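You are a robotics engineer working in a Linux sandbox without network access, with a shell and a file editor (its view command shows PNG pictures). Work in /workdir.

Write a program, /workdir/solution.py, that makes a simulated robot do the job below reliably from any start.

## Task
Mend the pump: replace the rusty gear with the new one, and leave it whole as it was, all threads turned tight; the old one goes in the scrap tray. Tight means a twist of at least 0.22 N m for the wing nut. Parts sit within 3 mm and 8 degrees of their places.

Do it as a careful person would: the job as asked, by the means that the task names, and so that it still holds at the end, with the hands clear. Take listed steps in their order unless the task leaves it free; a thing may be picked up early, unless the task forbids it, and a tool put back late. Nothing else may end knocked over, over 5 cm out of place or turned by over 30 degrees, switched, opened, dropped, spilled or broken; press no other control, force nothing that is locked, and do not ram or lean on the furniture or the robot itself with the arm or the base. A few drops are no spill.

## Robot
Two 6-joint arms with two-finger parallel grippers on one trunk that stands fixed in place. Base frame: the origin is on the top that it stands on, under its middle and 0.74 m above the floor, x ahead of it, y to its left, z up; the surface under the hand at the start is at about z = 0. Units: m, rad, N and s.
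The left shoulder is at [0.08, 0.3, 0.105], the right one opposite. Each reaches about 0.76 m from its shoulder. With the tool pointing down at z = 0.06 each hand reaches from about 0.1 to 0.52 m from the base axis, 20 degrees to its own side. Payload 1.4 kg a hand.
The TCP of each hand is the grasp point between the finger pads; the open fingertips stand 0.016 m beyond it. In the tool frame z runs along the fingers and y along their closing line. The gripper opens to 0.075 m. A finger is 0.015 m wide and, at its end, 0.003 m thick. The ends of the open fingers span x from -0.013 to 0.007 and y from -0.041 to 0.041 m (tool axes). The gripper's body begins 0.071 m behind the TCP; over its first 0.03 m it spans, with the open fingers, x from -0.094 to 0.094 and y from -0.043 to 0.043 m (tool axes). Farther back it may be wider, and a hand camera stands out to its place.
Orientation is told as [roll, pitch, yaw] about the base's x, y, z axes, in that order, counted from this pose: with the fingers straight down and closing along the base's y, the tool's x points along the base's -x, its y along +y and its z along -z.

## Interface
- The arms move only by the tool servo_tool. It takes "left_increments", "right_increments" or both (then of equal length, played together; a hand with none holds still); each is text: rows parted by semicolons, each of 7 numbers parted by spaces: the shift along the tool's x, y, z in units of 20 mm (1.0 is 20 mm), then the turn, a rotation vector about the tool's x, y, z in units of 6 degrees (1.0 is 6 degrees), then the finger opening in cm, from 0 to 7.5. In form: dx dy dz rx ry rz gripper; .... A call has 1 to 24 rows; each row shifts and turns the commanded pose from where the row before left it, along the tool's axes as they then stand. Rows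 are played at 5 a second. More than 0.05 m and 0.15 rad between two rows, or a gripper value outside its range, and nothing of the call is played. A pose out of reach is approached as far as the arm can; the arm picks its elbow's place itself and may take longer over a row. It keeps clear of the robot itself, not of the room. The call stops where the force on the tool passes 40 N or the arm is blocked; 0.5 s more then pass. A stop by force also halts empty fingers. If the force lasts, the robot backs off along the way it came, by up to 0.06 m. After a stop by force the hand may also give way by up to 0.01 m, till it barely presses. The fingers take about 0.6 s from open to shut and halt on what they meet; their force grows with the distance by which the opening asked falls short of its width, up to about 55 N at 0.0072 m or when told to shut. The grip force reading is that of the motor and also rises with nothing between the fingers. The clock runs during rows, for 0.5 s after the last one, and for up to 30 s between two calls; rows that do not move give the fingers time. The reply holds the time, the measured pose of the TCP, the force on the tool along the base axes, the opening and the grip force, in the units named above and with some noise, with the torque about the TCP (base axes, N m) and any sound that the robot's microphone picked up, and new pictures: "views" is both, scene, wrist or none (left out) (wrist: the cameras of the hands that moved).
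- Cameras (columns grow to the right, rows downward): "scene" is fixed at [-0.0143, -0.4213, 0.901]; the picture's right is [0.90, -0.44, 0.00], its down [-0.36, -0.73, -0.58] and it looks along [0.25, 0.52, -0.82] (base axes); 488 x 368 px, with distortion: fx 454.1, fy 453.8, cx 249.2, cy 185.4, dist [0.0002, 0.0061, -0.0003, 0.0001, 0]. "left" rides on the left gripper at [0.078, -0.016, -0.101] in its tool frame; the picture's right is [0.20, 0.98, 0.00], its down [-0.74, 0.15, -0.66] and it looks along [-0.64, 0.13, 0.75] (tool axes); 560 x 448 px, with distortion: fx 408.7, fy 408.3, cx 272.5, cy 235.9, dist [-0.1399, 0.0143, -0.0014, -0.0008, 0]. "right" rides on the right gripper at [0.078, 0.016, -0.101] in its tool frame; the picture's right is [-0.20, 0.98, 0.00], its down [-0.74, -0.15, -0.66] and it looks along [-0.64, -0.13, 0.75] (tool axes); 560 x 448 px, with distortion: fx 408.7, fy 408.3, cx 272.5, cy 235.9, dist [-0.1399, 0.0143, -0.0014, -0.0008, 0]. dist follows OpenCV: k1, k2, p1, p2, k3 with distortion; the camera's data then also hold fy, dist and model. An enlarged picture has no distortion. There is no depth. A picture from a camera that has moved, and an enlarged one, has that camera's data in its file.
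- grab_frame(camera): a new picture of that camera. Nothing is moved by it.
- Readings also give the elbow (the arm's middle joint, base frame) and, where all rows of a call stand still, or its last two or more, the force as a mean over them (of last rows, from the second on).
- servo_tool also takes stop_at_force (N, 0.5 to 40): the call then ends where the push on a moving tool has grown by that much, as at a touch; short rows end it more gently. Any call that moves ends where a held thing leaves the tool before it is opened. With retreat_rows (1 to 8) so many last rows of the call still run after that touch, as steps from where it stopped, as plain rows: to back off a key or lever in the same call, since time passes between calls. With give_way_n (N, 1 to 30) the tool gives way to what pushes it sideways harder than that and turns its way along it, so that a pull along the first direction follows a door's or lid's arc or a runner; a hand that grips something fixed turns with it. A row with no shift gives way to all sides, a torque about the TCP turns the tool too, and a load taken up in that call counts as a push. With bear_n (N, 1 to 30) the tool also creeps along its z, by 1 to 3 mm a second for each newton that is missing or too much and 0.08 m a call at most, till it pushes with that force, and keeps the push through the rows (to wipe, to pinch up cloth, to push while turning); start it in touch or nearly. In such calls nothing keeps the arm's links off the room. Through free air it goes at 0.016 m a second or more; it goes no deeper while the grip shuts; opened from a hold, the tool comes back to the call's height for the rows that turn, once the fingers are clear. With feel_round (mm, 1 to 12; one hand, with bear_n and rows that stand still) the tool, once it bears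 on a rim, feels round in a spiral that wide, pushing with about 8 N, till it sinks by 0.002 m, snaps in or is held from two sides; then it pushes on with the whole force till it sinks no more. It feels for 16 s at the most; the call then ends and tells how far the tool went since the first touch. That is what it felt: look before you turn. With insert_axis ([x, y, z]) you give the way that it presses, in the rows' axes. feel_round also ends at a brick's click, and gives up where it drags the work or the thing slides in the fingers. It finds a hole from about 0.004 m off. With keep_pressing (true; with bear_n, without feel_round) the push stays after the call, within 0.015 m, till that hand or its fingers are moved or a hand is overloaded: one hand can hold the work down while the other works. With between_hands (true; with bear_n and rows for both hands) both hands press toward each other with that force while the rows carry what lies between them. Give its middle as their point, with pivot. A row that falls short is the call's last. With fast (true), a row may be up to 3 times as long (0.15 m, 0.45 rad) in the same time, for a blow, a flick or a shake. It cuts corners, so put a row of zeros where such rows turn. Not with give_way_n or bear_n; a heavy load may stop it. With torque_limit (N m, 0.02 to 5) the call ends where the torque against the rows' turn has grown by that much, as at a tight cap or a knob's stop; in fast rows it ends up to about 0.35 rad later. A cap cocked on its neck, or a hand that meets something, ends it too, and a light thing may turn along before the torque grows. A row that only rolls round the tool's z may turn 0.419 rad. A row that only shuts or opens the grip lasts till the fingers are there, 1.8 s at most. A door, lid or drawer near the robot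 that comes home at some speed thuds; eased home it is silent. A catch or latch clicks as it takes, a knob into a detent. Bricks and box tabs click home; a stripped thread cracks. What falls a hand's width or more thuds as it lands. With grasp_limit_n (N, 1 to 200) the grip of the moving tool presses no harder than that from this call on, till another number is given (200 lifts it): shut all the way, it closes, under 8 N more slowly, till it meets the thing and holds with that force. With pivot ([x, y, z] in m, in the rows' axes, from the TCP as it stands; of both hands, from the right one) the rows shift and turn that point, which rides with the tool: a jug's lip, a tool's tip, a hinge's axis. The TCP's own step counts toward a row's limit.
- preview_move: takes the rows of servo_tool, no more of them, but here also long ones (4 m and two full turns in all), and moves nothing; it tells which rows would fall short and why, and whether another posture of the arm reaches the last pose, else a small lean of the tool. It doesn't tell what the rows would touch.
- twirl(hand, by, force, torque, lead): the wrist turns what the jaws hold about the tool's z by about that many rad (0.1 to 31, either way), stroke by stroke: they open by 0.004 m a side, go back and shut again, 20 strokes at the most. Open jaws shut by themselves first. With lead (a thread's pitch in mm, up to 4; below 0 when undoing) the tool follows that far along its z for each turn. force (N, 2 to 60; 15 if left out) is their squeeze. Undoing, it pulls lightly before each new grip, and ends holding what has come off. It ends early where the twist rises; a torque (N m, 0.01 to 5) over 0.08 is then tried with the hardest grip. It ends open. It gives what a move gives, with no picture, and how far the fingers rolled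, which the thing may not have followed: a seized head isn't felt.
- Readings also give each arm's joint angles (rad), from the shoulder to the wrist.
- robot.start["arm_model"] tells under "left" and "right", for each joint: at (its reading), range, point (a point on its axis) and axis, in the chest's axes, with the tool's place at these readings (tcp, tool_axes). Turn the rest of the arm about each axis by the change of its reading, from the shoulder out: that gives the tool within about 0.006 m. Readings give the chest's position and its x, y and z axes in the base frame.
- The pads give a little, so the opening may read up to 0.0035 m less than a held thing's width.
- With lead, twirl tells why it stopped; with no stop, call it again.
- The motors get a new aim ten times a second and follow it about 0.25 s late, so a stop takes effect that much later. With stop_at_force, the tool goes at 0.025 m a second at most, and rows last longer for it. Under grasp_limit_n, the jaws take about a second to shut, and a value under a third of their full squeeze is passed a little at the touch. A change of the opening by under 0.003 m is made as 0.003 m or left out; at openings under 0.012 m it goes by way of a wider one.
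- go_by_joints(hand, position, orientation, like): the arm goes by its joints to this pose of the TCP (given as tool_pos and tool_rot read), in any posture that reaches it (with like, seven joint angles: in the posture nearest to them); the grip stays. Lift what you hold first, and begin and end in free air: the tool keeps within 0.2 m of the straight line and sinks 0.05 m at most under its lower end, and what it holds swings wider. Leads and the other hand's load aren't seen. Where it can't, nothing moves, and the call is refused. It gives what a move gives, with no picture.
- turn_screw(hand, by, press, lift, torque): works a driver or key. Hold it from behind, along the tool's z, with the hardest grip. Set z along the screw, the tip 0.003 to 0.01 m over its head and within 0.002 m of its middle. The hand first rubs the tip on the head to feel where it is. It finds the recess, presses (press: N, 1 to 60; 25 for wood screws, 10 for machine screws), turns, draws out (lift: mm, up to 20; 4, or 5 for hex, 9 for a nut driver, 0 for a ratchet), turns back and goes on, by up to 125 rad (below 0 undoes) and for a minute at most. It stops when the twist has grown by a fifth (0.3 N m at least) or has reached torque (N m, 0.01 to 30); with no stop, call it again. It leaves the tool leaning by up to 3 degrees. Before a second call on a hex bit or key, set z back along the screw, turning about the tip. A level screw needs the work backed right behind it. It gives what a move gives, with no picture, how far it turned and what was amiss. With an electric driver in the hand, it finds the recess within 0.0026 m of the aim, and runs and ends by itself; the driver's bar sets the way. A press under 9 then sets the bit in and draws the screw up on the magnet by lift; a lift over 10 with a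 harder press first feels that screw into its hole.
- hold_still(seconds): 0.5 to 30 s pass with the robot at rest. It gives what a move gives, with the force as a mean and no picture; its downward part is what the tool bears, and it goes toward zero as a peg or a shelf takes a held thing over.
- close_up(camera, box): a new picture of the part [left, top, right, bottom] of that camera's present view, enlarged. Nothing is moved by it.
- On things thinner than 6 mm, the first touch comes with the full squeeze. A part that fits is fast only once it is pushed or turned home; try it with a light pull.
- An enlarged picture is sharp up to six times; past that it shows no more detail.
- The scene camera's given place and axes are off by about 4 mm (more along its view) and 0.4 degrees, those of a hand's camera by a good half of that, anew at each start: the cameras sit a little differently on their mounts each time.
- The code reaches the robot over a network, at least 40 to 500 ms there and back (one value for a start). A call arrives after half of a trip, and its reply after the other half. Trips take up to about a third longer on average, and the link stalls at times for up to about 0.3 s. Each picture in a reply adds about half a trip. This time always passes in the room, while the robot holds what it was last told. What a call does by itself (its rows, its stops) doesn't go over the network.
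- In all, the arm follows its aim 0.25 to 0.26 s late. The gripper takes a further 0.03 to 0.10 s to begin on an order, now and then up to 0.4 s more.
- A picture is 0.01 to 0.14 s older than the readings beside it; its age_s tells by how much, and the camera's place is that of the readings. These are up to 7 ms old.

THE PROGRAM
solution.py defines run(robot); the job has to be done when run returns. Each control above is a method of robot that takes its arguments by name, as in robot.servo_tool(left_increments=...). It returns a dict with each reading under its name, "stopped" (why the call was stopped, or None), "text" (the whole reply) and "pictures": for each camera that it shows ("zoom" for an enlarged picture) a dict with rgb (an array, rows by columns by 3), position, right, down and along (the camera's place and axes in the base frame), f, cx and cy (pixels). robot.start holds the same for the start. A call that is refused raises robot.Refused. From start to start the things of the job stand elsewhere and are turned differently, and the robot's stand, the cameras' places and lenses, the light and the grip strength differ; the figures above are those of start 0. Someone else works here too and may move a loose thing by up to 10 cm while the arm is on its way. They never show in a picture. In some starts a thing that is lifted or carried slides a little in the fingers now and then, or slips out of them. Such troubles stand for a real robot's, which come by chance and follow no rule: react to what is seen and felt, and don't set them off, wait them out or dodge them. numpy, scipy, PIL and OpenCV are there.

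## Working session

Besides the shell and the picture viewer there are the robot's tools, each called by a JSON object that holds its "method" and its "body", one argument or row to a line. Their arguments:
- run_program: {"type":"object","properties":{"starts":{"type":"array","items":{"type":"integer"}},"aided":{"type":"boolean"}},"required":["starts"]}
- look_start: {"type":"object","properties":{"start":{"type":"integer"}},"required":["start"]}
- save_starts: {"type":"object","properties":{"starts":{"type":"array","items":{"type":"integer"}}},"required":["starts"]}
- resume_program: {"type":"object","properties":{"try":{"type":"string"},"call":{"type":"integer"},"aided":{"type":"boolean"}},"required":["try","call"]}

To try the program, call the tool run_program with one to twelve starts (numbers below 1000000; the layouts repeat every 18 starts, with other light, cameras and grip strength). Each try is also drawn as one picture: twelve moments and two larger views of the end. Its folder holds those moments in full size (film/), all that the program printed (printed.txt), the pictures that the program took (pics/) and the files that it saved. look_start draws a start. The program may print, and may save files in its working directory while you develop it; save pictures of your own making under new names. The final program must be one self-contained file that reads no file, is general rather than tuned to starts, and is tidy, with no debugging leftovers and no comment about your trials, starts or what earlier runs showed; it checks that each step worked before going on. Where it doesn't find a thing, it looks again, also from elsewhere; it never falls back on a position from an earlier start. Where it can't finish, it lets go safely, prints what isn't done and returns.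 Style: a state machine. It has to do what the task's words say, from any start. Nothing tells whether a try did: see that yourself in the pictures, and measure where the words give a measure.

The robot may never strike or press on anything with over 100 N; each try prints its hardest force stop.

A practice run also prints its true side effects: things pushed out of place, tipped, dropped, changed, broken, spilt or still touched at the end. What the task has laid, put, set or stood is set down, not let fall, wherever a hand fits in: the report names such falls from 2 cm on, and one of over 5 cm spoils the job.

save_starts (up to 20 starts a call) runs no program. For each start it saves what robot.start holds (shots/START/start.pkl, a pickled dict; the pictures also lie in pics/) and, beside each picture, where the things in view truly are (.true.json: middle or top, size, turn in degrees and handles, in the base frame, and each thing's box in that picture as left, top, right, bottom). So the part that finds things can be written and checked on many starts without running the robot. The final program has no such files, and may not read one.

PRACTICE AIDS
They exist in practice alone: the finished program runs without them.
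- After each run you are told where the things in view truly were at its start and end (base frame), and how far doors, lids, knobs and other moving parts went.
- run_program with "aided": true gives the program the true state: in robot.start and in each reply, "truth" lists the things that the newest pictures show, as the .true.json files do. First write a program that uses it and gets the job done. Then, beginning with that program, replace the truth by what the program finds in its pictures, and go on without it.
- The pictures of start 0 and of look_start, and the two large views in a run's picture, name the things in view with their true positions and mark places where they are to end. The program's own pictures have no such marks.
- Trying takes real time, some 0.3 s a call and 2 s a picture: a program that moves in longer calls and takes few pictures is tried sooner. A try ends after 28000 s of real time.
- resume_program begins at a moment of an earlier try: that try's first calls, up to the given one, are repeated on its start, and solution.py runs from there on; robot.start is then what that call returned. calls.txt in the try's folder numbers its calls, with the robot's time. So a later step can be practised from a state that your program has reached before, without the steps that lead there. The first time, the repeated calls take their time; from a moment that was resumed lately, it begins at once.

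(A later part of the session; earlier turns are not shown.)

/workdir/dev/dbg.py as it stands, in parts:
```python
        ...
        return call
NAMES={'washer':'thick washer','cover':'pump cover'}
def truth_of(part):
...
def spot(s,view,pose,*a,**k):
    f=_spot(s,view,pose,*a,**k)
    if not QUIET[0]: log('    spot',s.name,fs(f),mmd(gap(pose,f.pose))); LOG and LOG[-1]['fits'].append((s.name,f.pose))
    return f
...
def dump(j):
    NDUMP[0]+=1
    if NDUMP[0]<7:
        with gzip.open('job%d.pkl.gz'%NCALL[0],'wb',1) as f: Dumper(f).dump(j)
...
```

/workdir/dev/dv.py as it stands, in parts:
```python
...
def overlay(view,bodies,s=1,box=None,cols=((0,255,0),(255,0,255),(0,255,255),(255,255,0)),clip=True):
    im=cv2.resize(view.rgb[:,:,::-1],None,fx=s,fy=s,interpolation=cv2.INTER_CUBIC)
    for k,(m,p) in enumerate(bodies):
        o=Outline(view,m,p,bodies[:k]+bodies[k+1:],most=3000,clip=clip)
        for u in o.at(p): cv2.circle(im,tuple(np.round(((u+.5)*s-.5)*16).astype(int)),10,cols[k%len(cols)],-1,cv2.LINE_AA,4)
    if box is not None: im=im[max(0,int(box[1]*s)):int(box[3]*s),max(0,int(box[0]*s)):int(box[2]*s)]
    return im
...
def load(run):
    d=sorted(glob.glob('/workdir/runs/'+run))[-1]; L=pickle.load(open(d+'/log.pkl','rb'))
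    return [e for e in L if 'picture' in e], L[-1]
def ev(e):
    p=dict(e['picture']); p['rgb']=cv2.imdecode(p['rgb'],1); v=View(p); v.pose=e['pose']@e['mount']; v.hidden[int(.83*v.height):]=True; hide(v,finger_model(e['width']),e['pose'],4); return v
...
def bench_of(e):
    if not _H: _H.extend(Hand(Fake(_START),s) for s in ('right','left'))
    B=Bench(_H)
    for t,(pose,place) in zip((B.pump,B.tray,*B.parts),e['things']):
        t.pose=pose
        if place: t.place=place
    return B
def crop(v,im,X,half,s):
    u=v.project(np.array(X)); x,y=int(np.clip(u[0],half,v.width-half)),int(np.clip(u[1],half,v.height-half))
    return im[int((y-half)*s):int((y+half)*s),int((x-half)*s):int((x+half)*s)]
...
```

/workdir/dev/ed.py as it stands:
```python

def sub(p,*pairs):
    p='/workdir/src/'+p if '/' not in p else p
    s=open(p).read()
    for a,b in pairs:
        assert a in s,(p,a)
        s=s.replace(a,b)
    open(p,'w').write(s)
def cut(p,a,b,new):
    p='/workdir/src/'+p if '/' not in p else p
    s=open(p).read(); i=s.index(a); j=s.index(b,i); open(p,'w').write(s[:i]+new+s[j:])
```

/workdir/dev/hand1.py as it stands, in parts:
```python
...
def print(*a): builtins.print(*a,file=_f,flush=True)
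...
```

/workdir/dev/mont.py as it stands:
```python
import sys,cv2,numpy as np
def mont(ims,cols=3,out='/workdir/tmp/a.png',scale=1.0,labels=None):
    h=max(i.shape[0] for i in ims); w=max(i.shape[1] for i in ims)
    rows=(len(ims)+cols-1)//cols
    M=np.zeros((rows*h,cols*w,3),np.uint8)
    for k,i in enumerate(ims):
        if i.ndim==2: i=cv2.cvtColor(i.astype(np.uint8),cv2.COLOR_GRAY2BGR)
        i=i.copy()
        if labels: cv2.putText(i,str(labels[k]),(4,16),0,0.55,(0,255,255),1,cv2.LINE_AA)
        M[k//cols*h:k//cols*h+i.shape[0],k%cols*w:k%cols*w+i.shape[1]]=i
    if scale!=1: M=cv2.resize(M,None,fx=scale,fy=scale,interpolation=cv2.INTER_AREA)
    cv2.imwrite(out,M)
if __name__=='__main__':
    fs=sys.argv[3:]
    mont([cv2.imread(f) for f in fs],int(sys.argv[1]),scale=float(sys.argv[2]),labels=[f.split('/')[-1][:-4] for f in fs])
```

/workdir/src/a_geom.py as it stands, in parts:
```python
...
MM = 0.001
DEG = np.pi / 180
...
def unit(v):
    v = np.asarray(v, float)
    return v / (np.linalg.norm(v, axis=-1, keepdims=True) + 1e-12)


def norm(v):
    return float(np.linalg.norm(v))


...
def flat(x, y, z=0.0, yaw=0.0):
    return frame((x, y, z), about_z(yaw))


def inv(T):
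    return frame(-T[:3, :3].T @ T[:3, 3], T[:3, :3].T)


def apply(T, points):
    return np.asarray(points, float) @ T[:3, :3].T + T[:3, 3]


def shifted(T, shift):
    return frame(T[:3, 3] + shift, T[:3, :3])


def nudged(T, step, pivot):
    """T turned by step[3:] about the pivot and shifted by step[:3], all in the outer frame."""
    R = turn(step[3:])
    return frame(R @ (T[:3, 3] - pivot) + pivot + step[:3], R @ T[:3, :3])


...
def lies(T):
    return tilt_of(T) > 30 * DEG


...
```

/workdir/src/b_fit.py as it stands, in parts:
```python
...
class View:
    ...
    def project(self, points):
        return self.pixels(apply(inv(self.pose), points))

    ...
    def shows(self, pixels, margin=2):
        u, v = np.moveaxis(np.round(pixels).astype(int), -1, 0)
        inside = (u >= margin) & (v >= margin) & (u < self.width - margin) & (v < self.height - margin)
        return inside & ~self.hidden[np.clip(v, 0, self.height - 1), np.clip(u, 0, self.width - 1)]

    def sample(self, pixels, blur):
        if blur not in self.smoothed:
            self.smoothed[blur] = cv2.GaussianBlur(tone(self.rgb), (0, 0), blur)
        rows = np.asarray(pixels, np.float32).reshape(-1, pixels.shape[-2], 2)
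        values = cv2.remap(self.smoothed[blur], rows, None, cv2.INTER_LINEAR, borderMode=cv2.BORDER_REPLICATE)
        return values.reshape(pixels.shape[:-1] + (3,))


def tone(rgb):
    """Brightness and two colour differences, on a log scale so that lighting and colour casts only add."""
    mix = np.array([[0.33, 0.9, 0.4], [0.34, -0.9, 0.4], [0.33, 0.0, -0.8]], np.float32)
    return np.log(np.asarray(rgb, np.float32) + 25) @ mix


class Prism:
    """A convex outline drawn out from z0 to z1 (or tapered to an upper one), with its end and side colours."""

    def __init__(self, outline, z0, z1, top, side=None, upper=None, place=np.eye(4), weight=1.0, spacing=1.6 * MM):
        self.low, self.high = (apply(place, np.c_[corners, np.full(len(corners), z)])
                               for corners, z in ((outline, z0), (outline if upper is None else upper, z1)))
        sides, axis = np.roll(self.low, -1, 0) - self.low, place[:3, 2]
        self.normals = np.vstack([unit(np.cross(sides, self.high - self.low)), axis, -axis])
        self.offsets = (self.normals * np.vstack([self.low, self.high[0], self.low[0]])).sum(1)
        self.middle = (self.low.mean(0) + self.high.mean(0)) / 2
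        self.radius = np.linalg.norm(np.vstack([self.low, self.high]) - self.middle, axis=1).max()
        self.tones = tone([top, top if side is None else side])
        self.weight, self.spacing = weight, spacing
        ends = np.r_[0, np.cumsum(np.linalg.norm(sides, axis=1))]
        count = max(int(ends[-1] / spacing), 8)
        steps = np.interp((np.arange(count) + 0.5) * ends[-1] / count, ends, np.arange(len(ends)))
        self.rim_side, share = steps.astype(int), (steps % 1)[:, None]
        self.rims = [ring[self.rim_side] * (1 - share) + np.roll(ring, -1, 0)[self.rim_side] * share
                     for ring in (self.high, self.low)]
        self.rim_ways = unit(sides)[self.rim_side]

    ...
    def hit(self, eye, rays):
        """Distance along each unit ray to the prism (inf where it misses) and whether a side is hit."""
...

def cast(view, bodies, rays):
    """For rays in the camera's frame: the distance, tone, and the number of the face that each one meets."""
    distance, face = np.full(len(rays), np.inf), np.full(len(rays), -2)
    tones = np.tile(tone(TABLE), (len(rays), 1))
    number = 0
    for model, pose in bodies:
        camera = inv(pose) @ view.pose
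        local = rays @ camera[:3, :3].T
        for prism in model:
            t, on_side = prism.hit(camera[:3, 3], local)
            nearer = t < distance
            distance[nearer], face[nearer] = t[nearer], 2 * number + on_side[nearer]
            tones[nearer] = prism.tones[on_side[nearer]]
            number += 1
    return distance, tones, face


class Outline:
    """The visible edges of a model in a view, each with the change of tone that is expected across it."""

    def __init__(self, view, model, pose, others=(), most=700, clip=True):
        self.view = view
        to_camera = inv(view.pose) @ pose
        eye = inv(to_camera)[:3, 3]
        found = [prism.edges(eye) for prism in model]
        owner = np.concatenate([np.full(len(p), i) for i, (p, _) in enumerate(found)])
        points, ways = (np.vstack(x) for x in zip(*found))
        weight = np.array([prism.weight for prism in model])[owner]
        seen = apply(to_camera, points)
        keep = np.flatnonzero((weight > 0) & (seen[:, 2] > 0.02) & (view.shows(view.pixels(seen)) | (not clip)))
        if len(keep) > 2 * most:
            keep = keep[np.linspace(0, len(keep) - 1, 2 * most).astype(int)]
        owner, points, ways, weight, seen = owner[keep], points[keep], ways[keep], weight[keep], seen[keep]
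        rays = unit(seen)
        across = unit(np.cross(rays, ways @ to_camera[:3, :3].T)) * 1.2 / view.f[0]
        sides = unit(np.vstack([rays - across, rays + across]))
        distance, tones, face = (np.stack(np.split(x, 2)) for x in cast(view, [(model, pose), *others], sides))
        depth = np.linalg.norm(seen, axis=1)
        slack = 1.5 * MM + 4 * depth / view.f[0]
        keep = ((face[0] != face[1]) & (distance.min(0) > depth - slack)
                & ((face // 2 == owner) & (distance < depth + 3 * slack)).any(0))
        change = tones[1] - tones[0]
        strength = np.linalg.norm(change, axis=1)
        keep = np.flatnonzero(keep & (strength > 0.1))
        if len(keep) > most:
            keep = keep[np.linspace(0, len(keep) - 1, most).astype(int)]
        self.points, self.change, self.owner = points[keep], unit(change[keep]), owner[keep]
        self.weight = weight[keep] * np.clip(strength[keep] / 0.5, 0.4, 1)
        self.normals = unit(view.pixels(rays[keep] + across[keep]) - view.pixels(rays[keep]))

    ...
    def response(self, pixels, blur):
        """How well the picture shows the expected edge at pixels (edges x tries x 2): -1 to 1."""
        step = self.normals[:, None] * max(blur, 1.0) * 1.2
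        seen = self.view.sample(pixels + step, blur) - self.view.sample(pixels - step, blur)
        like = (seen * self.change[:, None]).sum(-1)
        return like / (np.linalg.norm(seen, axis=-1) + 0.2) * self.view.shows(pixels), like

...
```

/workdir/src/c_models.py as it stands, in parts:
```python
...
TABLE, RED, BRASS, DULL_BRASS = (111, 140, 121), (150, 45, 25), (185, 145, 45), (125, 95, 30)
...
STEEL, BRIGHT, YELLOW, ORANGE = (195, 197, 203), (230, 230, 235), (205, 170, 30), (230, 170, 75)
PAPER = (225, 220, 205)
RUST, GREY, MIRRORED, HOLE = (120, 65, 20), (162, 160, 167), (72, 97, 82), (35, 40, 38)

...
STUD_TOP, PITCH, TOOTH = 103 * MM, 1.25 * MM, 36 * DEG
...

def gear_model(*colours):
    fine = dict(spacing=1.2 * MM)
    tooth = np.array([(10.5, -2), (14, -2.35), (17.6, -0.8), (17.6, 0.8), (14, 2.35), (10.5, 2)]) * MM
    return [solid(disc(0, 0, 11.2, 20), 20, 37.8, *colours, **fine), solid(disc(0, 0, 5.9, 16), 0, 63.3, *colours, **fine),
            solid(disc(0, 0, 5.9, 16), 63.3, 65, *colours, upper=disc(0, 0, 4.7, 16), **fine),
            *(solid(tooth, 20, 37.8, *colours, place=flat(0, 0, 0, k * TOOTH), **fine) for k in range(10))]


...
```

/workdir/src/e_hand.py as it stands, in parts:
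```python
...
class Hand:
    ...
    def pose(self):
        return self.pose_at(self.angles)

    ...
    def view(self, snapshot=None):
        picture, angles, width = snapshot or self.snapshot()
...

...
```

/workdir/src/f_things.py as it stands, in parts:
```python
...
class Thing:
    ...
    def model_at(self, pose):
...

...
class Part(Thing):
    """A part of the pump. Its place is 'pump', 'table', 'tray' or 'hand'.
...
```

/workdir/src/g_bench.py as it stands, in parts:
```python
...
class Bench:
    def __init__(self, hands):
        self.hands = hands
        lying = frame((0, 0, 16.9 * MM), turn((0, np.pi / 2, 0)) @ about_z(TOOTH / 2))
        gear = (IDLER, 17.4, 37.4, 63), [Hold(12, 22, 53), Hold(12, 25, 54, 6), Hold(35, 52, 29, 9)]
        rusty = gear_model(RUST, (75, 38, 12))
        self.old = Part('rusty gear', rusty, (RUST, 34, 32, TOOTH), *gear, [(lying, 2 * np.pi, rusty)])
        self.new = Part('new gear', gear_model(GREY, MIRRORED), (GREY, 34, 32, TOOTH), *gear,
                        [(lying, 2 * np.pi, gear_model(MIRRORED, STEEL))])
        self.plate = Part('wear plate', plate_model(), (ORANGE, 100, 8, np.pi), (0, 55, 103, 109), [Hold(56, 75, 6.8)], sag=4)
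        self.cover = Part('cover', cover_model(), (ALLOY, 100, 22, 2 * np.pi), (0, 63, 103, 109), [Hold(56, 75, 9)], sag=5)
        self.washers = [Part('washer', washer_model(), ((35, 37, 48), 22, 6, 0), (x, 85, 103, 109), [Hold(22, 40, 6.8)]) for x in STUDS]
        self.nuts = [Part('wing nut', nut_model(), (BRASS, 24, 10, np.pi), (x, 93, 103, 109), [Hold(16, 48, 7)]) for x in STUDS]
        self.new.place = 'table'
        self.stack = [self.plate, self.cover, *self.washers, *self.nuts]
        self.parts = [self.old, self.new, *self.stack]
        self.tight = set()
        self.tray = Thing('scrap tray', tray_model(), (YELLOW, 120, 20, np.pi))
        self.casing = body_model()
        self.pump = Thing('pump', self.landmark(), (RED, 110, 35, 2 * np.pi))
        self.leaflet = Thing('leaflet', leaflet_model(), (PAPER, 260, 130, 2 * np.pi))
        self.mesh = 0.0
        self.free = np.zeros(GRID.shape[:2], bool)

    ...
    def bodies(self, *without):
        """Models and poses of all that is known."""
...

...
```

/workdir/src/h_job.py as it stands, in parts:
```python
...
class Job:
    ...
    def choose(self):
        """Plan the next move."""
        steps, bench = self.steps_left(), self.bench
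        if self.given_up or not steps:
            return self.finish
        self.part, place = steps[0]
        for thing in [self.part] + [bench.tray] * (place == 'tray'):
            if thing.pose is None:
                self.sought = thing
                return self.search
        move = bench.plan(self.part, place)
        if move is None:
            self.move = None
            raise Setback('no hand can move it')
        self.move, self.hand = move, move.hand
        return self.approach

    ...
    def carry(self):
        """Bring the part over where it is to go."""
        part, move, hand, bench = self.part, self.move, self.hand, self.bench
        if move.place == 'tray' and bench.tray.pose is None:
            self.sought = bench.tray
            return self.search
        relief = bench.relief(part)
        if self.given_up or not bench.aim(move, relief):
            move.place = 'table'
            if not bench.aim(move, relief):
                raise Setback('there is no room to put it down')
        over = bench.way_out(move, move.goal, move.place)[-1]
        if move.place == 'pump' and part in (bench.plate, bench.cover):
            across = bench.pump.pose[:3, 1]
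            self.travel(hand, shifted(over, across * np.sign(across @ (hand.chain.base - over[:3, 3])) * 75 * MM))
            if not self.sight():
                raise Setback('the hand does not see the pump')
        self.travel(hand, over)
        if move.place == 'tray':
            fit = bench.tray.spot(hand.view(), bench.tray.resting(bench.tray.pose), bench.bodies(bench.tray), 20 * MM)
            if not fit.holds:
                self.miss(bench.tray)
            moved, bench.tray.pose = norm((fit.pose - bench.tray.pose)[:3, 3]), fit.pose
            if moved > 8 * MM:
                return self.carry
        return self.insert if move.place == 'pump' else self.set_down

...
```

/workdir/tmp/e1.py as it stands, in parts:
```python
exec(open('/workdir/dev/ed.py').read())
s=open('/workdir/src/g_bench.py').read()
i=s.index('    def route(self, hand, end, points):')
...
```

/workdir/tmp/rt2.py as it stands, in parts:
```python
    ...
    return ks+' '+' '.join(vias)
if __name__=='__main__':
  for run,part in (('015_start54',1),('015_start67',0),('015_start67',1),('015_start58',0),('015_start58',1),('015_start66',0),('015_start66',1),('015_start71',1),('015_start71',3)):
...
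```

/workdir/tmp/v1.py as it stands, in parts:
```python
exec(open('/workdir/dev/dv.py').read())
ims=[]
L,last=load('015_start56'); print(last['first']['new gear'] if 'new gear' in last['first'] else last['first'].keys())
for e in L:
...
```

View /workdir/tmp/a.png

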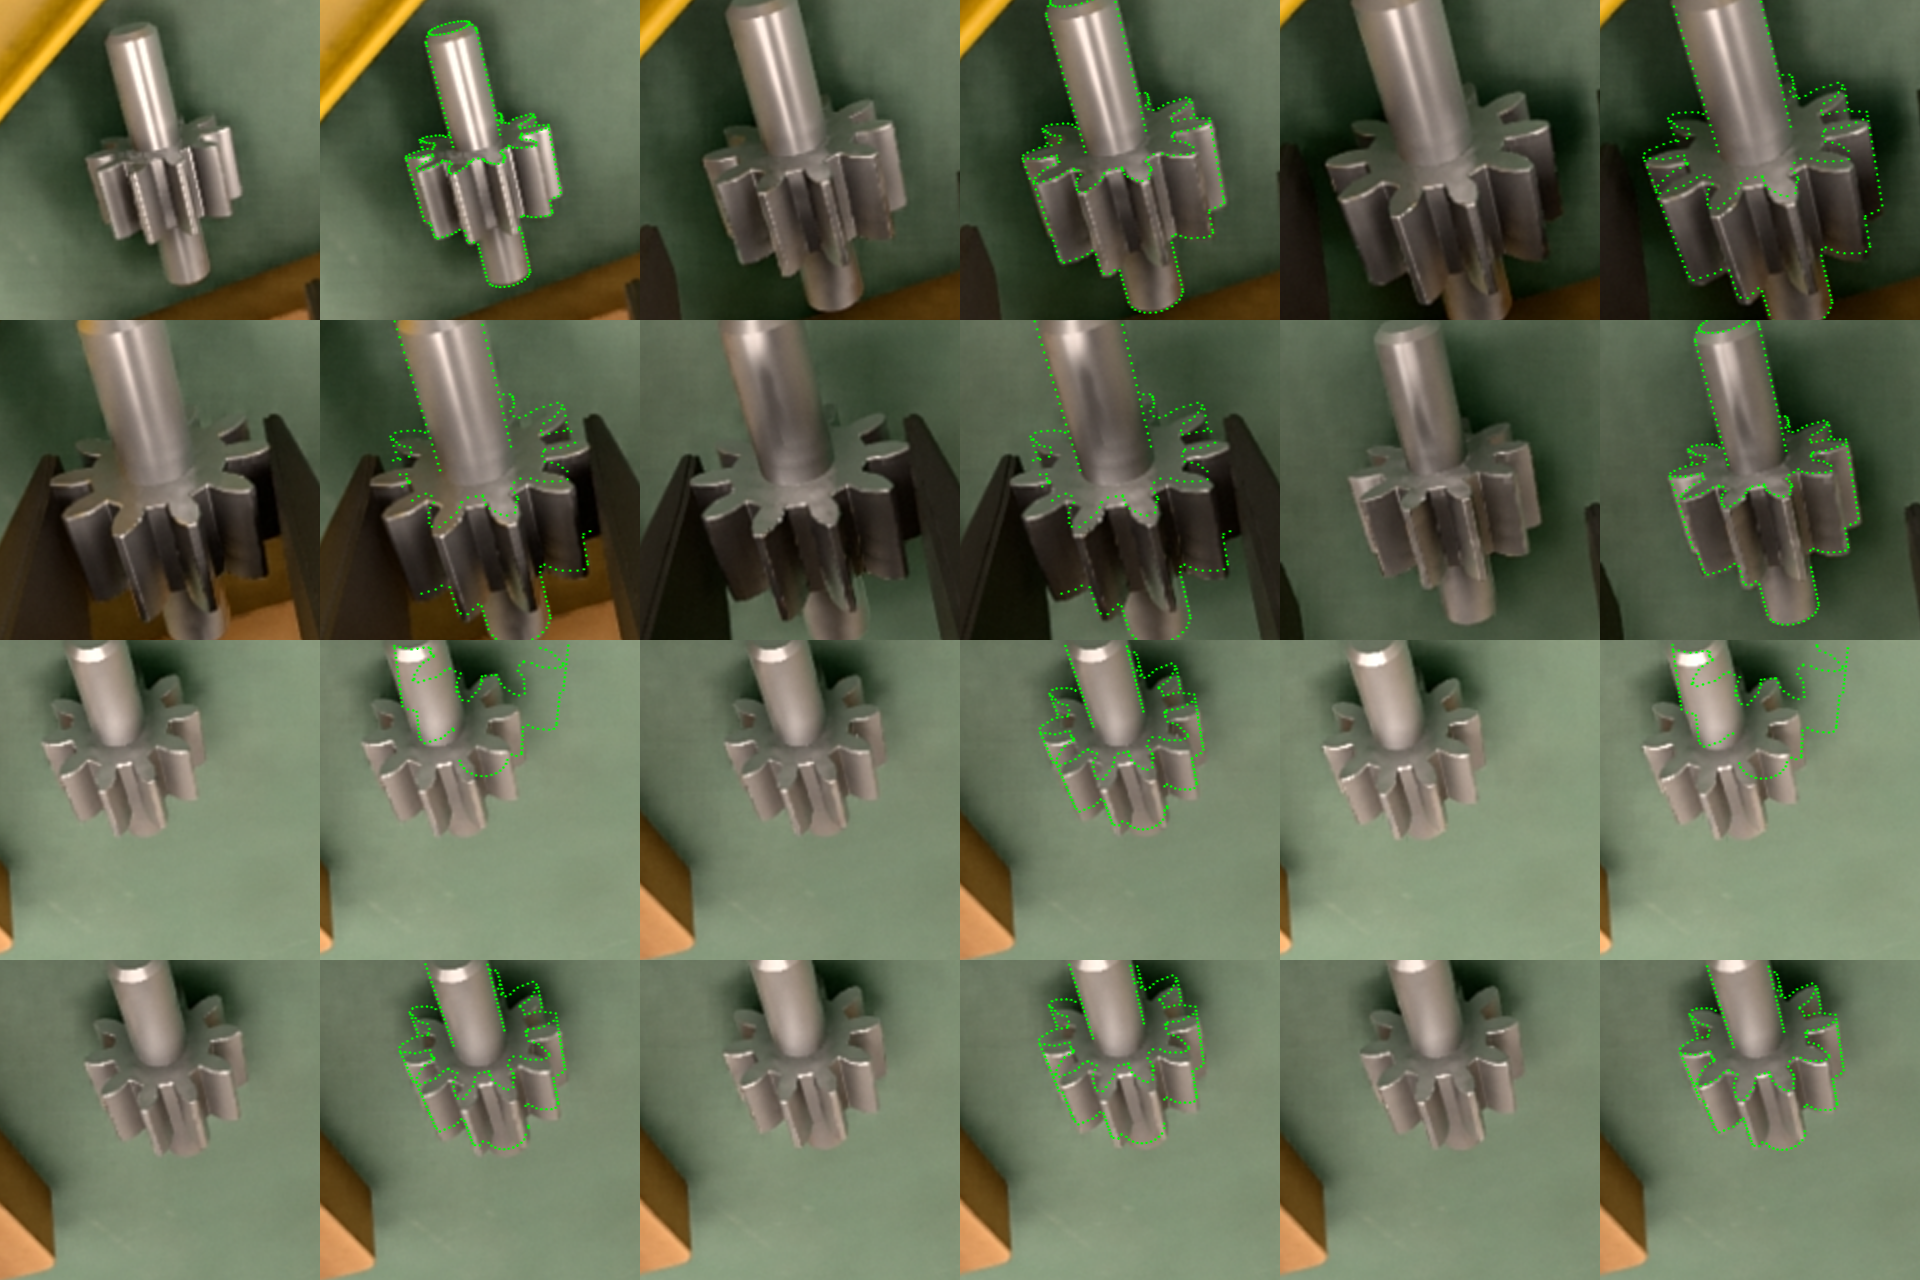

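```bash
cd /workdir && cat > tmp/e2.py <<'EOF'
exec(open('/workdir/dev/ed.py').read())
sub('b_fit.py',
('''    """A convex outline drawn out from z0 to z1 (or tapered to an upper one), with its end and side colours."""

    def __init__(self, outline, z0, z1, top, side=None, upper=None, place=np.eye(4), weight=1.0, spacing=1.6 * MM):''',
'''    """A convex outline drawn out from z0 to z1 (or tapered to an upper one), with its end and side colours.

    weight: how much its edges count. stress: how much brightness and colour count in telling them.
    """

    def __init__(self, outline, z0, z1, top, side=None, upper=None, place=np.eye(4), weight=1.0, stress=(1, 1, 1),
                 spacing=1.6 * MM):'''),
('self.weight, self.spacing = weight, spacing','self.weight, self.stress, self.spacing = weight, stress, spacing'),
('''        change = tones[1] - tones[0]
''','''        stress = np.array([prism.stress for prism in model])[owner]
        change = (tones[1] - tones[0]) * stress
'''),
('self.points, self.change, self.owner = points[keep], unit(change[keep]), owner[keep]','self.points, self.change, self.stress = points[keep], unit(change[keep]), stress[keep]; self.owner = owner[keep]'),
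('seen = self.view.sample(pixels + step, blur) - self.view.sample(pixels - step, blur)','seen = (self.view.sample(pixels + step, blur) - self.view.sample(pixels - step, blur)) * self.stress[:, None]'),
)
sub('c_models.py',('''def gear_model(*colours):
    fine = dict(spacing=1.2 * MM)''','''def gear_model(*colours, **options):
    fine = dict(spacing=1.2 * MM, **options)'''))
EOF
python3 tmp/e2.py
cat > tmp/gd.py <<'EOF'
exec(open('/workdir/dev/dv.py').read())
import os
def true_pose(e,B,first,name='new gear'):
    t=[t for t in e['truth'] if t['name']==name]; c=first.get('pump cover')
    if not t or B.pump.pose is None: return None,None
    t=t[0]; D=B.pump.pose@inv(flat(*c['centre'][:2],0,c['yaw']*DEG)); return t,D
def data(runs,part=1,name='new gear'):
    out=[]
    for run in runs:
        L,last=load(run)
        for e in L:
            if e['part']==part and e['state'] in('approach','take','lift','set_down','release','search','insert'):
                B=bench_of(e); t,D=true_pose(e,B,last['first'],name)
                if t is None: continue
                p=B.parts[part]
                if t['tilt']>60: r=p.rests[1][0]; T=flat(*t['centre'][:2],0,(t['yaw']-90)*DEG)@r
                else: T=flat(0,0,0,t['yaw']*DEG)
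                T=D@shifted(T,np.array(t['centre'])-apply(T,p.middle))
                out.append((run,e,T))
    return out
if __name__=='__main__':
    D=data(['015_start%d'%k for k in (54,55,56,58,60,66,67,71)]); ims=[]
    pickle.dump(D,open('tmp/gd.pkl','wb'))
    for run,e,T in D:
        if not lies(T) and e['state']!='search':
            v=ev(e); B=bench_of(e); im=crop(v,overlay(v,[(B.new.model_at(T),T)],1.5),apply(T,B.new.middle),80,1.5).copy(); cv2.putText(im,run[-2:]+e['state'],(2,14),0,.5,(255,255,255)); ims.append(im)
    print(len(D),len(ims)); mont(ims[:40],8)
EOF
python3 tmp/gd.py
```

```text
60 33
```

View /workdir/tmp/a.png

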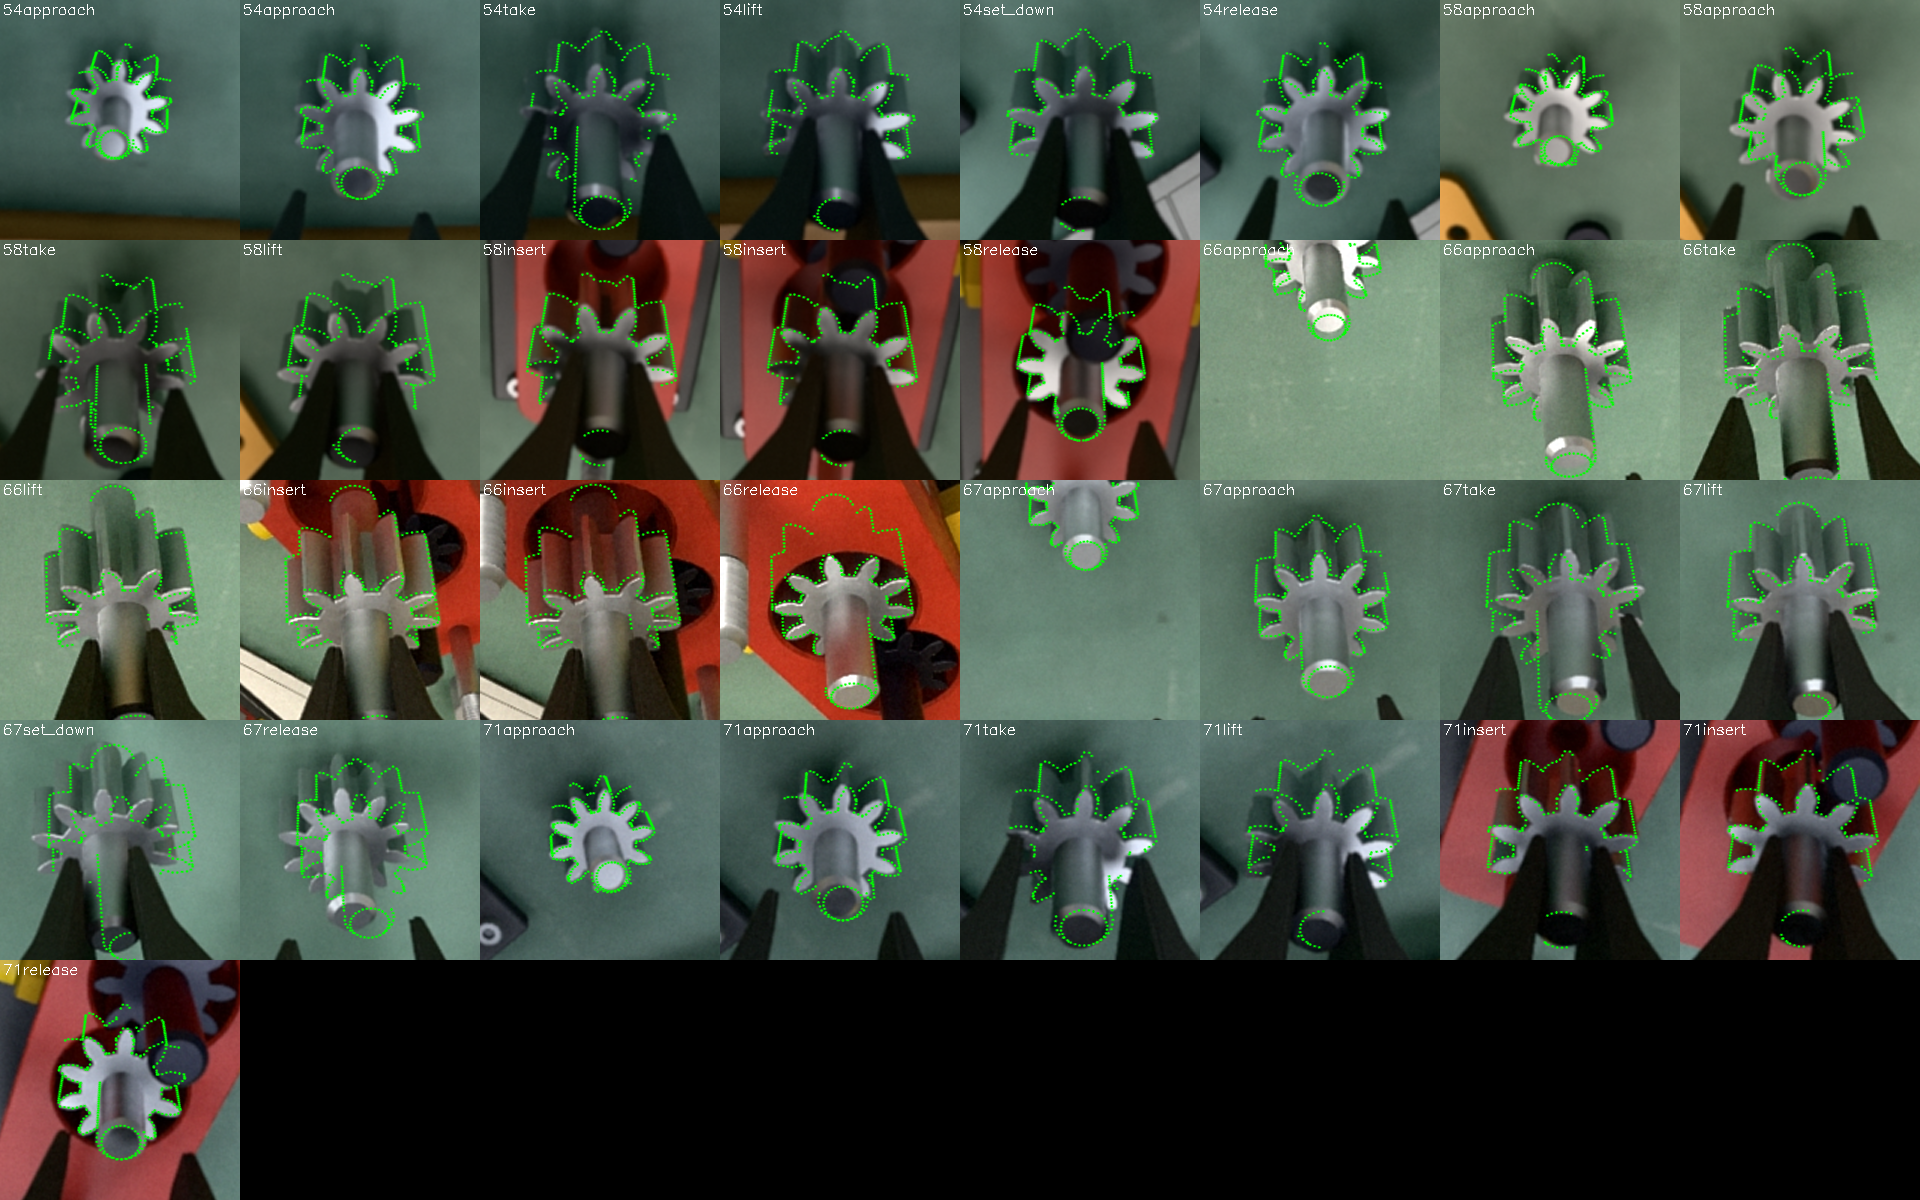

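```bash
cd /workdir && cat > tmp/gv.py <<'EOF'
exec(open('/workdir/dev/dv.py').read())
D=pickle.load(open('tmp/gd.pkl','rb')); rng=np.random.default_rng(0)
items=[]
for run,e,T in D:
    v=ev(e); B=bench_of(e)
    if v.shows(v.project(apply(T,B.new.middle)),40) or e['state'] in('lift','set_down','insert'): items.append((run,e,T,v,B))
print(len(items),sum(lies(x[2]) for x in items))
def test(name,lying,model):
    rng=np.random.default_rng(0); res=collections.defaultdict(list); fal=[]
    for run,e,T,v,B in items:
        if lies(T)!=lying: continue
        p=B.new; p.rests=[(r[0],r[1],model) for r in p.rests]; ot=B.bodies(p); es=[]
        for k in range(2):
            S=nudged(T,np.r_[rng.uniform(-4,4,2)*MM,0,0,0,rng.uniform(-8,8)*DEG],apply(T,p.middle))
            f=p.spot(v,S,ot,10*MM,np.array([0,-12,12])*DEG); es.append(f)
        d=norm(apply(es[0].pose,p.middle)-apply(es[1].pose,p.middle))/MM
        st={'approach':'far','search':'far','release':'far','take':'take'}.get(e['state'],'hand')
        if e['state']=='release' and T[2,3]>.01 and not lying: st='pump'
        res[st].append((es[0].score,es[0].edges,norm(apply(es[0].pose,p.middle)-apply(T,p.middle))/MM,d))
        for sh in ((.035,0,0),(0,-.035,0)):
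            f=p.spot(v,shifted(T,sh),ot,10*MM,np.array([0,-12,12])*DEG)
            if f.edges>30: fal.append(f.score)
    print(name,' | '.join('%s s%.2f/%.2f n%d e%.1f/%.1f d%.1f'%(k,np.min(r,0)[0],np.median(r,0)[0],np.min(r,0)[1],np.median(r,0)[2],np.max(r,0)[2],np.max(r,0)[3]) for k,r in res.items()),'false %.2f/%.2f'%(np.median(fal),max(fal)),flush=True)
if sys.argv[1]=='l':
  test('old',True,gear_model(MIRRORED,STEEL))
  for st in ((.5,1.6,1.6),(.35,2,2),(.25,3,2)):
    for c in (((130,125,127),(130,125,127)),((150,145,147),(150,145,147)),((125,125,125),(150,145,147))):
        test('%s %s'%(st,c),True,gear_model(*c,stress=st))
else:
  test('old',False,gear_model(GREY,MIRRORED))
  for st in ((.7,1.5,1.5),(.5,2,2),(.35,3,2)):
    for c in ((GREY,MIRRORED),(GREY,(90,113,100)),((145,142,150),(95,120,104))):
        test('%s %s'%(st,c),False,gear_model(*c,stress=st))
EOF
(python3 tmp/gv.py l > tmp/o1.txt 2>&1 & python3 tmp/gv.py s > tmp/o2.txt 2>&1; wait); cat tmp/o1.txt tmp/o2.txt
```

```text
58 27
old far s0.21/0.31 n224 e2.6/5.0 d3.4 | take s0.24/0.24 n310 e4.8/4.8 d2.1 | hand s0.11/0.11 n258 e1.7/1.8 d4.5 false 0.08/0.17
(0.5, 1.6, 1.6) ((130, 125, 127), (130, 125, 127)) far s0.34/0.35 n148 e2.0/5.1 d0.4 | take s0.35/0.35 n167 e5.1/5.1 d0.0 | hand s0.15/0.22 n144 e3.9/5.5 d0.0 false 0.04/0.09
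(0.5, 1.6, 1.6) ((150, 145, 147), (150, 145, 147)) far s0.37/0.39 n148 e2.0/5.1 d0.3 | take s0.41/0.41 n190 e5.1/5.1 d0.1 | hand s0.16/0.23 n144 e3.9/5.5 d2.5 false 0.05/0.11
(0.5, 1.6, 1.6) ((125, 125, 125), (150, 145, 147)) far s0.36/0.39 n148 e2.0/5.2 d0.3 | take s0.40/0.40 n167 e5.1/5.1 d0.1 | hand s0.15/0.22 n147 e3.6/4.9 d0.0 false 0.05/0.11
(0.35, 2, 2) ((130, 125, 127), (130, 125, 127)) far s0.41/0.42 n148 e2.0/5.1 d0.3 | take s0.43/0.43 n167 e5.1/5.1 d0.1 | hand s0.17/0.26 n144 e3.9/5.5 d0.1 false 0.05/0.12
(0.35, 2, 2) ((150, 145, 147), (150, 145, 147)) far s0.42/0.44 n148 e2.0/5.2 d0.3 | take s0.45/0.45 n167 e5.1/5.1 d0.2 | hand s0.18/0.26 n144 e3.8/5.5 d0.0 false 0.06/0.13
(0.35, 2, 2) ((125, 125, 125), (150, 145, 147)) far s0.42/0.44 n148 e2.1/5.2 d0.3 | take s0.44/0.44 n167 e5.1/5.1 d0.2 | hand s0.17/0.26 n147 e3.6/4.9 d0.1 false 0.05/0.13
(0.25, 3, 2) ((130, 125, 127), (130, 125, 127)) far s0.52/0.53 n148 e2.1/5.5 d0.4 | take s0.53/0.53 n167 e5.1/5.1 d0.1 | hand s0.22/0.33 n146 e3.5/4.9 d0.0 false 0.07/0.16
(0.25, 3, 2) ((150, 145, 147), (150, 145, 147)) far s0.52/0.53 n148 e2.1/5.5 d0.3 | take s0.54/0.54 n167 e5.1/5.1 d0.1 | hand s0.22/0.33 n146 e3.5/4.9 d0.1 false 0.07/0.16
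(0.25, 3, 2) ((125, 125, 125), (150, 145, 147)) far s0.52/0.53 n149 e2.1/5.5 d0.3 | take s0.53/0.53 n167 e5.1/5.1 d0.1 | hand s0.22/0.33 n146 e3.5/4.9 d0.0 false 0.07/0.16
58 27
old far s0.28/0.39 n282 e1.9/5.1 d0.0 | take s0.25/0.30 n240 e2.4/2.8 d0.1 | hand s0.32/0.44 n183 e1.3/4.4 d0.2 | pump s0.48/0.60 n188 e0.6/0.6 d0.1 false 0.08/0.21
(0.7, 1.5, 1.5) ((162, 160, 167), (72, 97, 82)) far s0.32/0.37 n273 e1.8/5.1 d0.1 | take s0.29/0.32 n240 e2.4/2.8 d0.1 | hand s0.08/0.37 n166 e1.7/13.7 d6.8 | pump s0.45/0.55 n182 e0.6/0.7 d0.4 false 0.07/0.21
(0.7, 1.5, 1.5) ((162, 160, 167), (90, 113, 100)) far s0.31/0.36 n273 e1.8/5.1 d0.1 | take s0.28/0.31 n241 e2.4/2.8 d0.1 | hand s0.10/0.37 n167 e1.7/16.8 d9.8 | pump s0.48/0.58 n184 e0.7/0.8 d0.4 false 0.06/0.16
(0.7, 1.5, 1.5) ((145, 142, 150), (95, 120, 104)) far s0.38/0.41 n185 e1.8/5.1 d0.0 | take s0.34/0.35 n158 e2.6/2.9 d0.2 | hand s0.14/0.40 n117 e1.8/16.6 d4.9 | pump s0.50/0.58 n184 e0.8/0.8 d0.4 false 0.07/0.18
(0.5, 2, 2) ((162, 160, 167), (72, 97, 82)) far s0.34/0.38 n272 e2.0/5.1 d0.0 | take s0.32/0.35 n239 e2.5/2.8 d0.0 | hand s0.08/0.34 n145 e1.8/16.5 d11.7 | pump s0.45/0.50 n171 e0.6/1.1 d0.7 false 0.06/0.24
(0.5, 2, 2) ((162, 160, 167), (90, 113, 100)) far s0.41/0.45 n184 e2.0/5.1 d0.2 | take s0.38/0.40 n158 e2.7/2.8 d0.1 | hand s0.09/0.39 n116 e1.8/16.4 d12.1 | pump s0.47/0.53 n171 e0.6/1.1 d0.7 false 0.07/0.24
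(0.5, 2, 2) ((145, 142, 150), (95, 120, 104)) far s0.38/0.42 n184 e2.0/5.1 d0.4 | take s0.38/0.40 n158 e2.7/2.9 d0.1 | hand s0.08/0.38 n115 e1.8/16.4 d12.1 | pump s0.47/0.51 n170 e0.6/1.1 d0.8 false 0.07/0.23
(0.35, 3, 2) ((162, 160, 167), (72, 97, 82)) far s0.37/0.41 n274 e2.2/5.1 d0.1 | take s0.36/0.41 n240 e2.5/2.9 d0.1 | hand s0.16/0.34 n142 e1.9/15.0 d14.8 | pump s0.46/0.47 n168 e0.6/1.1 d0.9 false 0.07/0.35
(0.35, 3, 2) ((162, 160, 167), (90, 113, 100)) far s0.44/0.51 n182 e2.3/5.1 d0.1 | take s0.44/0.49 n158 e2.7/2.9 d0.1 | hand s0.17/0.45 n116 e2.1/15.1 d14.8 | pump s0.39/0.47 n140 e0.6/1.1 d0.9 false 0.08/0.33
(0.35, 3, 2) ((145, 142, 150), (95, 120, 104)) far s0.42/0.50 n182 e2.3/5.1 d0.3 | take s0.44/0.49 n158 e2.7/2.9 d0.0 | hand s0.16/0.45 n116 e2.2/15.1 d10.7 | pump s0.42/0.47 n149 e0.6/1.2 d0.9 false 0.07/0.25
```

```bash
cd /workdir && cat > tmp/e3.py <<'EOF'
exec(open('/workdir/dev/ed.py').read())
cut('b_fit.py','def cast(view, bodies, rays):','class Outline:','''def cast(view, bodies, rays):
    """For rays in the camera's frame: the distance and tone of what each meets, and which face of the last body."""
    distance, tones = np.full(len(rays), np.inf), np.tile(tone(TABLE), (len(rays), 1))
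    for model, pose in bodies:
        camera, face, behind = inv(pose) @ view.pose, np.full(len(rays), -2), tones.copy()
        local = rays @ camera[:3, :3].T
        for number, prism in enumerate(model):
            t, on_side = prism.hit(camera[:3, 3], local)
            nearer = np.flatnonzero(t < distance)
            distance[nearer], face[nearer], tones[nearer] = t[nearer], 2 * number + on_side[nearer], prism.tones[on_side[nearer]]
            if prism.mirrors:
                sides = nearer[on_side[nearer] > 0]
                tones[sides] += behind[sides] - tone(TABLE)
    return distance, tones, face


''')
sub('b_fit.py',('cast(view, [(model, pose), *others], sides)','cast(view, [*others, (model, pose)], sides)'),
('''stress=(1, 1, 1),
                 spacing''','''stress=(1, 1, 1),
                 mirrors=False, spacing'''),
('self.weight, self.stress, self.spacing = weight, stress, spacing','self.weight, self.stress, self.mirrors, self.spacing = weight, stress, mirrors, spacing'),
('''count in telling them.
''','''count in telling them.
    mirrors: its sides take on the colour of what is under it; the given one is that over the table.
'''))
s=open('/workdir/tmp/gv.py').read()
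s=s[:s.index("if sys.argv[1]")]+'''
if sys.argv[1]=='a': sts=((1,1,1),(.7,1.5,1.5))
else: sts=((.5,2,2),(.35,3,2))
for st in sts:
    for c in ((GREY,MIRRORED),(GREY,(90,113,100)),((145,142,150),(95,120,104))):
        test('%s %s'%(st,c),False,gear_model(*c,stress=st,mirrors=True))
'''
open('/workdir/tmp/gv2.py','w').write(s)
EOF
python3 tmp/e3.py; (python3 tmp/gv2.py a > tmp/o1.txt 2>&1 & python3 tmp/gv2.py s > tmp/o2.txt 2>&1; wait); cat tmp/o1.txt tmp/o2.txt
```

```text
58 27
(1, 1, 1) ((162, 160, 167), (72, 97, 82)) far s0.28/0.39 n282 e1.9/5.1 d0.0 | take s0.25/0.30 n240 e2.4/2.8 d0.1 | hand s0.14/0.42 n182 e1.5/9.1 d3.7 | pump s0.44/0.58 n189 e0.5/0.6 d0.0 false 0.08/0.20
(1, 1, 1) ((162, 160, 167), (90, 113, 100)) far s0.31/0.41 n280 e1.9/5.1 d0.1 | take s0.27/0.30 n240 e2.4/2.8 d0.1 | hand s0.31/0.44 n183 e1.2/4.4 d8.1 | pump s0.46/0.59 n189 e0.5/0.6 d0.0 false 0.08/0.22
(1, 1, 1) ((145, 142, 150), (95, 120, 104)) far s0.28/0.36 n272 e1.8/5.1 d0.1 | take s0.25/0.30 n244 e2.3/2.8 d0.0 | hand s0.29/0.41 n183 e1.2/4.4 d8.9 | pump s0.46/0.59 n190 e0.6/0.6 d0.1 false 0.08/0.16
(0.7, 1.5, 1.5) ((162, 160, 167), (72, 97, 82)) far s0.32/0.37 n273 e1.8/5.1 d0.1 | take s0.29/0.32 n240 e2.4/2.8 d0.1 | hand s0.23/0.42 n182 e1.1/4.4 d4.3 | pump s0.47/0.57 n187 e0.6/0.7 d0.4 false 0.07/0.18
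(0.7, 1.5, 1.5) ((162, 160, 167), (90, 113, 100)) far s0.31/0.36 n273 e1.8/5.1 d0.1 | take s0.28/0.31 n241 e2.4/2.8 d0.1 | hand s0.22/0.41 n181 e1.3/4.5 d4.3 | pump s0.47/0.57 n186 e0.6/0.6 d0.3 false 0.06/0.16
(0.7, 1.5, 1.5) ((145, 142, 150), (95, 120, 104)) far s0.38/0.41 n185 e1.8/5.1 d0.0 | take s0.34/0.35 n158 e2.6/2.9 d0.2 | hand s0.36/0.46 n114 e1.4/4.5 d0.2 | pump s0.50/0.58 n167 e0.6/0.6 d0.2 false 0.07/0.20
58 27
(0.5, 2, 2) ((162, 160, 167), (72, 97, 82)) far s0.34/0.38 n272 e2.0/5.1 d0.0 | take s0.32/0.35 n239 e2.5/2.8 d0.0 | hand s0.20/0.43 n184 e1.1/4.4 d9.6 | pump s0.48/0.56 n155 e0.8/1.1 d3.1 false 0.06/0.16
(0.5, 2, 2) ((162, 160, 167), (90, 113, 100)) far s0.41/0.45 n184 e2.0/5.1 d0.2 | take s0.38/0.40 n158 e2.7/2.8 d0.1 | hand s0.27/0.48 n115 e1.4/4.5 d0.1 | pump s0.49/0.57 n133 e0.7/1.1 d1.1 false 0.07/0.20
(0.5, 2, 2) ((145, 142, 150), (95, 120, 104)) far s0.38/0.42 n184 e2.0/5.1 d0.4 | take s0.38/0.40 n158 e2.7/2.9 d0.1 | hand s0.27/0.45 n115 e1.4/4.5 d0.1 | pump s0.45/0.57 n116 e0.6/1.1 d1.1 false 0.07/0.17
(0.35, 3, 2) ((162, 160, 167), (72, 97, 82)) far s0.37/0.41 n274 e2.2/5.1 d0.1 | take s0.36/0.41 n240 e2.5/2.9 d0.1 | hand s0.17/0.46 n183 e1.1/4.4 d6.9 | pump s0.52/0.59 n147 e0.9/1.1 d3.0 false 0.07/0.19
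(0.35, 3, 2) ((162, 160, 167), (90, 113, 100)) far s0.44/0.51 n182 e2.3/5.1 d0.1 | take s0.44/0.49 n158 e2.7/2.9 d0.1 | hand s0.21/0.53 n114 e1.4/4.5 d4.3 | pump s0.56/0.60 n144 e0.8/1.2 d3.1 false 0.07/0.24
(0.35, 3, 2) ((145, 142, 150), (95, 120, 104)) far s0.42/0.50 n182 e2.3/5.1 d0.3 | take s0.44/0.49 n158 e2.7/2.9 d0.0 | hand s0.20/0.54 n114 e1.4/4.4 d4.3 | pump s0.56/0.60 n147 e0.7/1.2 d3.0 false 0.08/0.20
```

```bash
cd /workdir && cat > tmp/e4.py <<'EOF'
exec(open('/workdir/dev/ed.py').read())
sub('c_models.py',("RUST, GREY, MIRRORED, HOLE = (120, 65, 20), (162, 160, 167), (72, 97, 82), (35, 40, 38)","RUST, GREY, MIRRORED, HOLE = (120, 65, 20), (145, 142, 150), (95, 120, 104), (35, 40, 38)"))
sub('g_bench.py',("""        self.new = Part('new gear', gear_model(GREY, MIRRORED), (GREY, 34, 32, TOOTH), *gear,
                        [(lying, 2 * np.pi, gear_model(MIRRORED, STEEL))])""","""        self.new = Part('new gear', gear_model(GREY, MIRRORED, stress=(0.7, 1.5, 1.5), mirrors=True), (GREY, 34, 32, TOOTH),
                        *gear, [(lying, 2 * np.pi, gear_model((140, 135, 137), stress=(0.25, 3, 2)))])"""))
EOF
python3 tmp/e4.py; cat tmp/sv.py; ls tmp/sv*.pkl
```

```text
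__name__='x'
exec(open('/workdir/tmp/sk.py').read())
def mk(p,pose,mount,w):
    v=View(p); v.pose=pose@mount; v.hidden[int(.83*v.height):]=True; hide(v,finger_model(w),pose,4); return v
maps=pickle.load(open('tmp/maps.pkl','rb'))
_spot=spot
def spot(*a,**k):
    f=_spot(*a,**k); tr.append('%.2f/%d'%(f.score,f.edges)); return f
for f,free in zip(sorted(glob.glob('tmp/sv??.pkl')),maps):
    D=pickle.load(open(f,'rb')); pump.pose=D['P']; tt=D['tt']; off=(D['P'][:3,3]-tt['pump cover']['centre'])[:2]
    views=[mk(*x) for x in D['views']]; others=[pump.body]
    region=cv2.morphologyEx(free.astype(np.uint8),cv2.MORPH_CLOSE,np.ones((13,13)))
    for th,lk in ((tray,1.),(gear,.15+.85*region)):
        t=time.time(); tr=[]; fit=seek(views,th,others,lk)
        print(f[6:8],th.name,'%.2f/%d:%.0f'%(fit.score,fit.edges,norm((apply(fit.pose,th.middle)-tt[th.name]['centre'])[:2]-off)*1e3),'%.1fs'%(time.time()-t),*tr,flush=True)
        if fit.score>.45: others.append((th.model_at(fit.pose),fit.pose))
tmp/sv36.pkl
tmp/sv38.pkl
tmp/sv39.pkl
tmp/sv41.pkl
tmp/sv42.pkl
tmp/sv44.pkl
tmp/sv45.pkl
tmp/sv48.pkl
tmp/sv49.pkl
tmp/sv50.pkl
tmp/sv51.pkl
tmp/sv53.pkl
```

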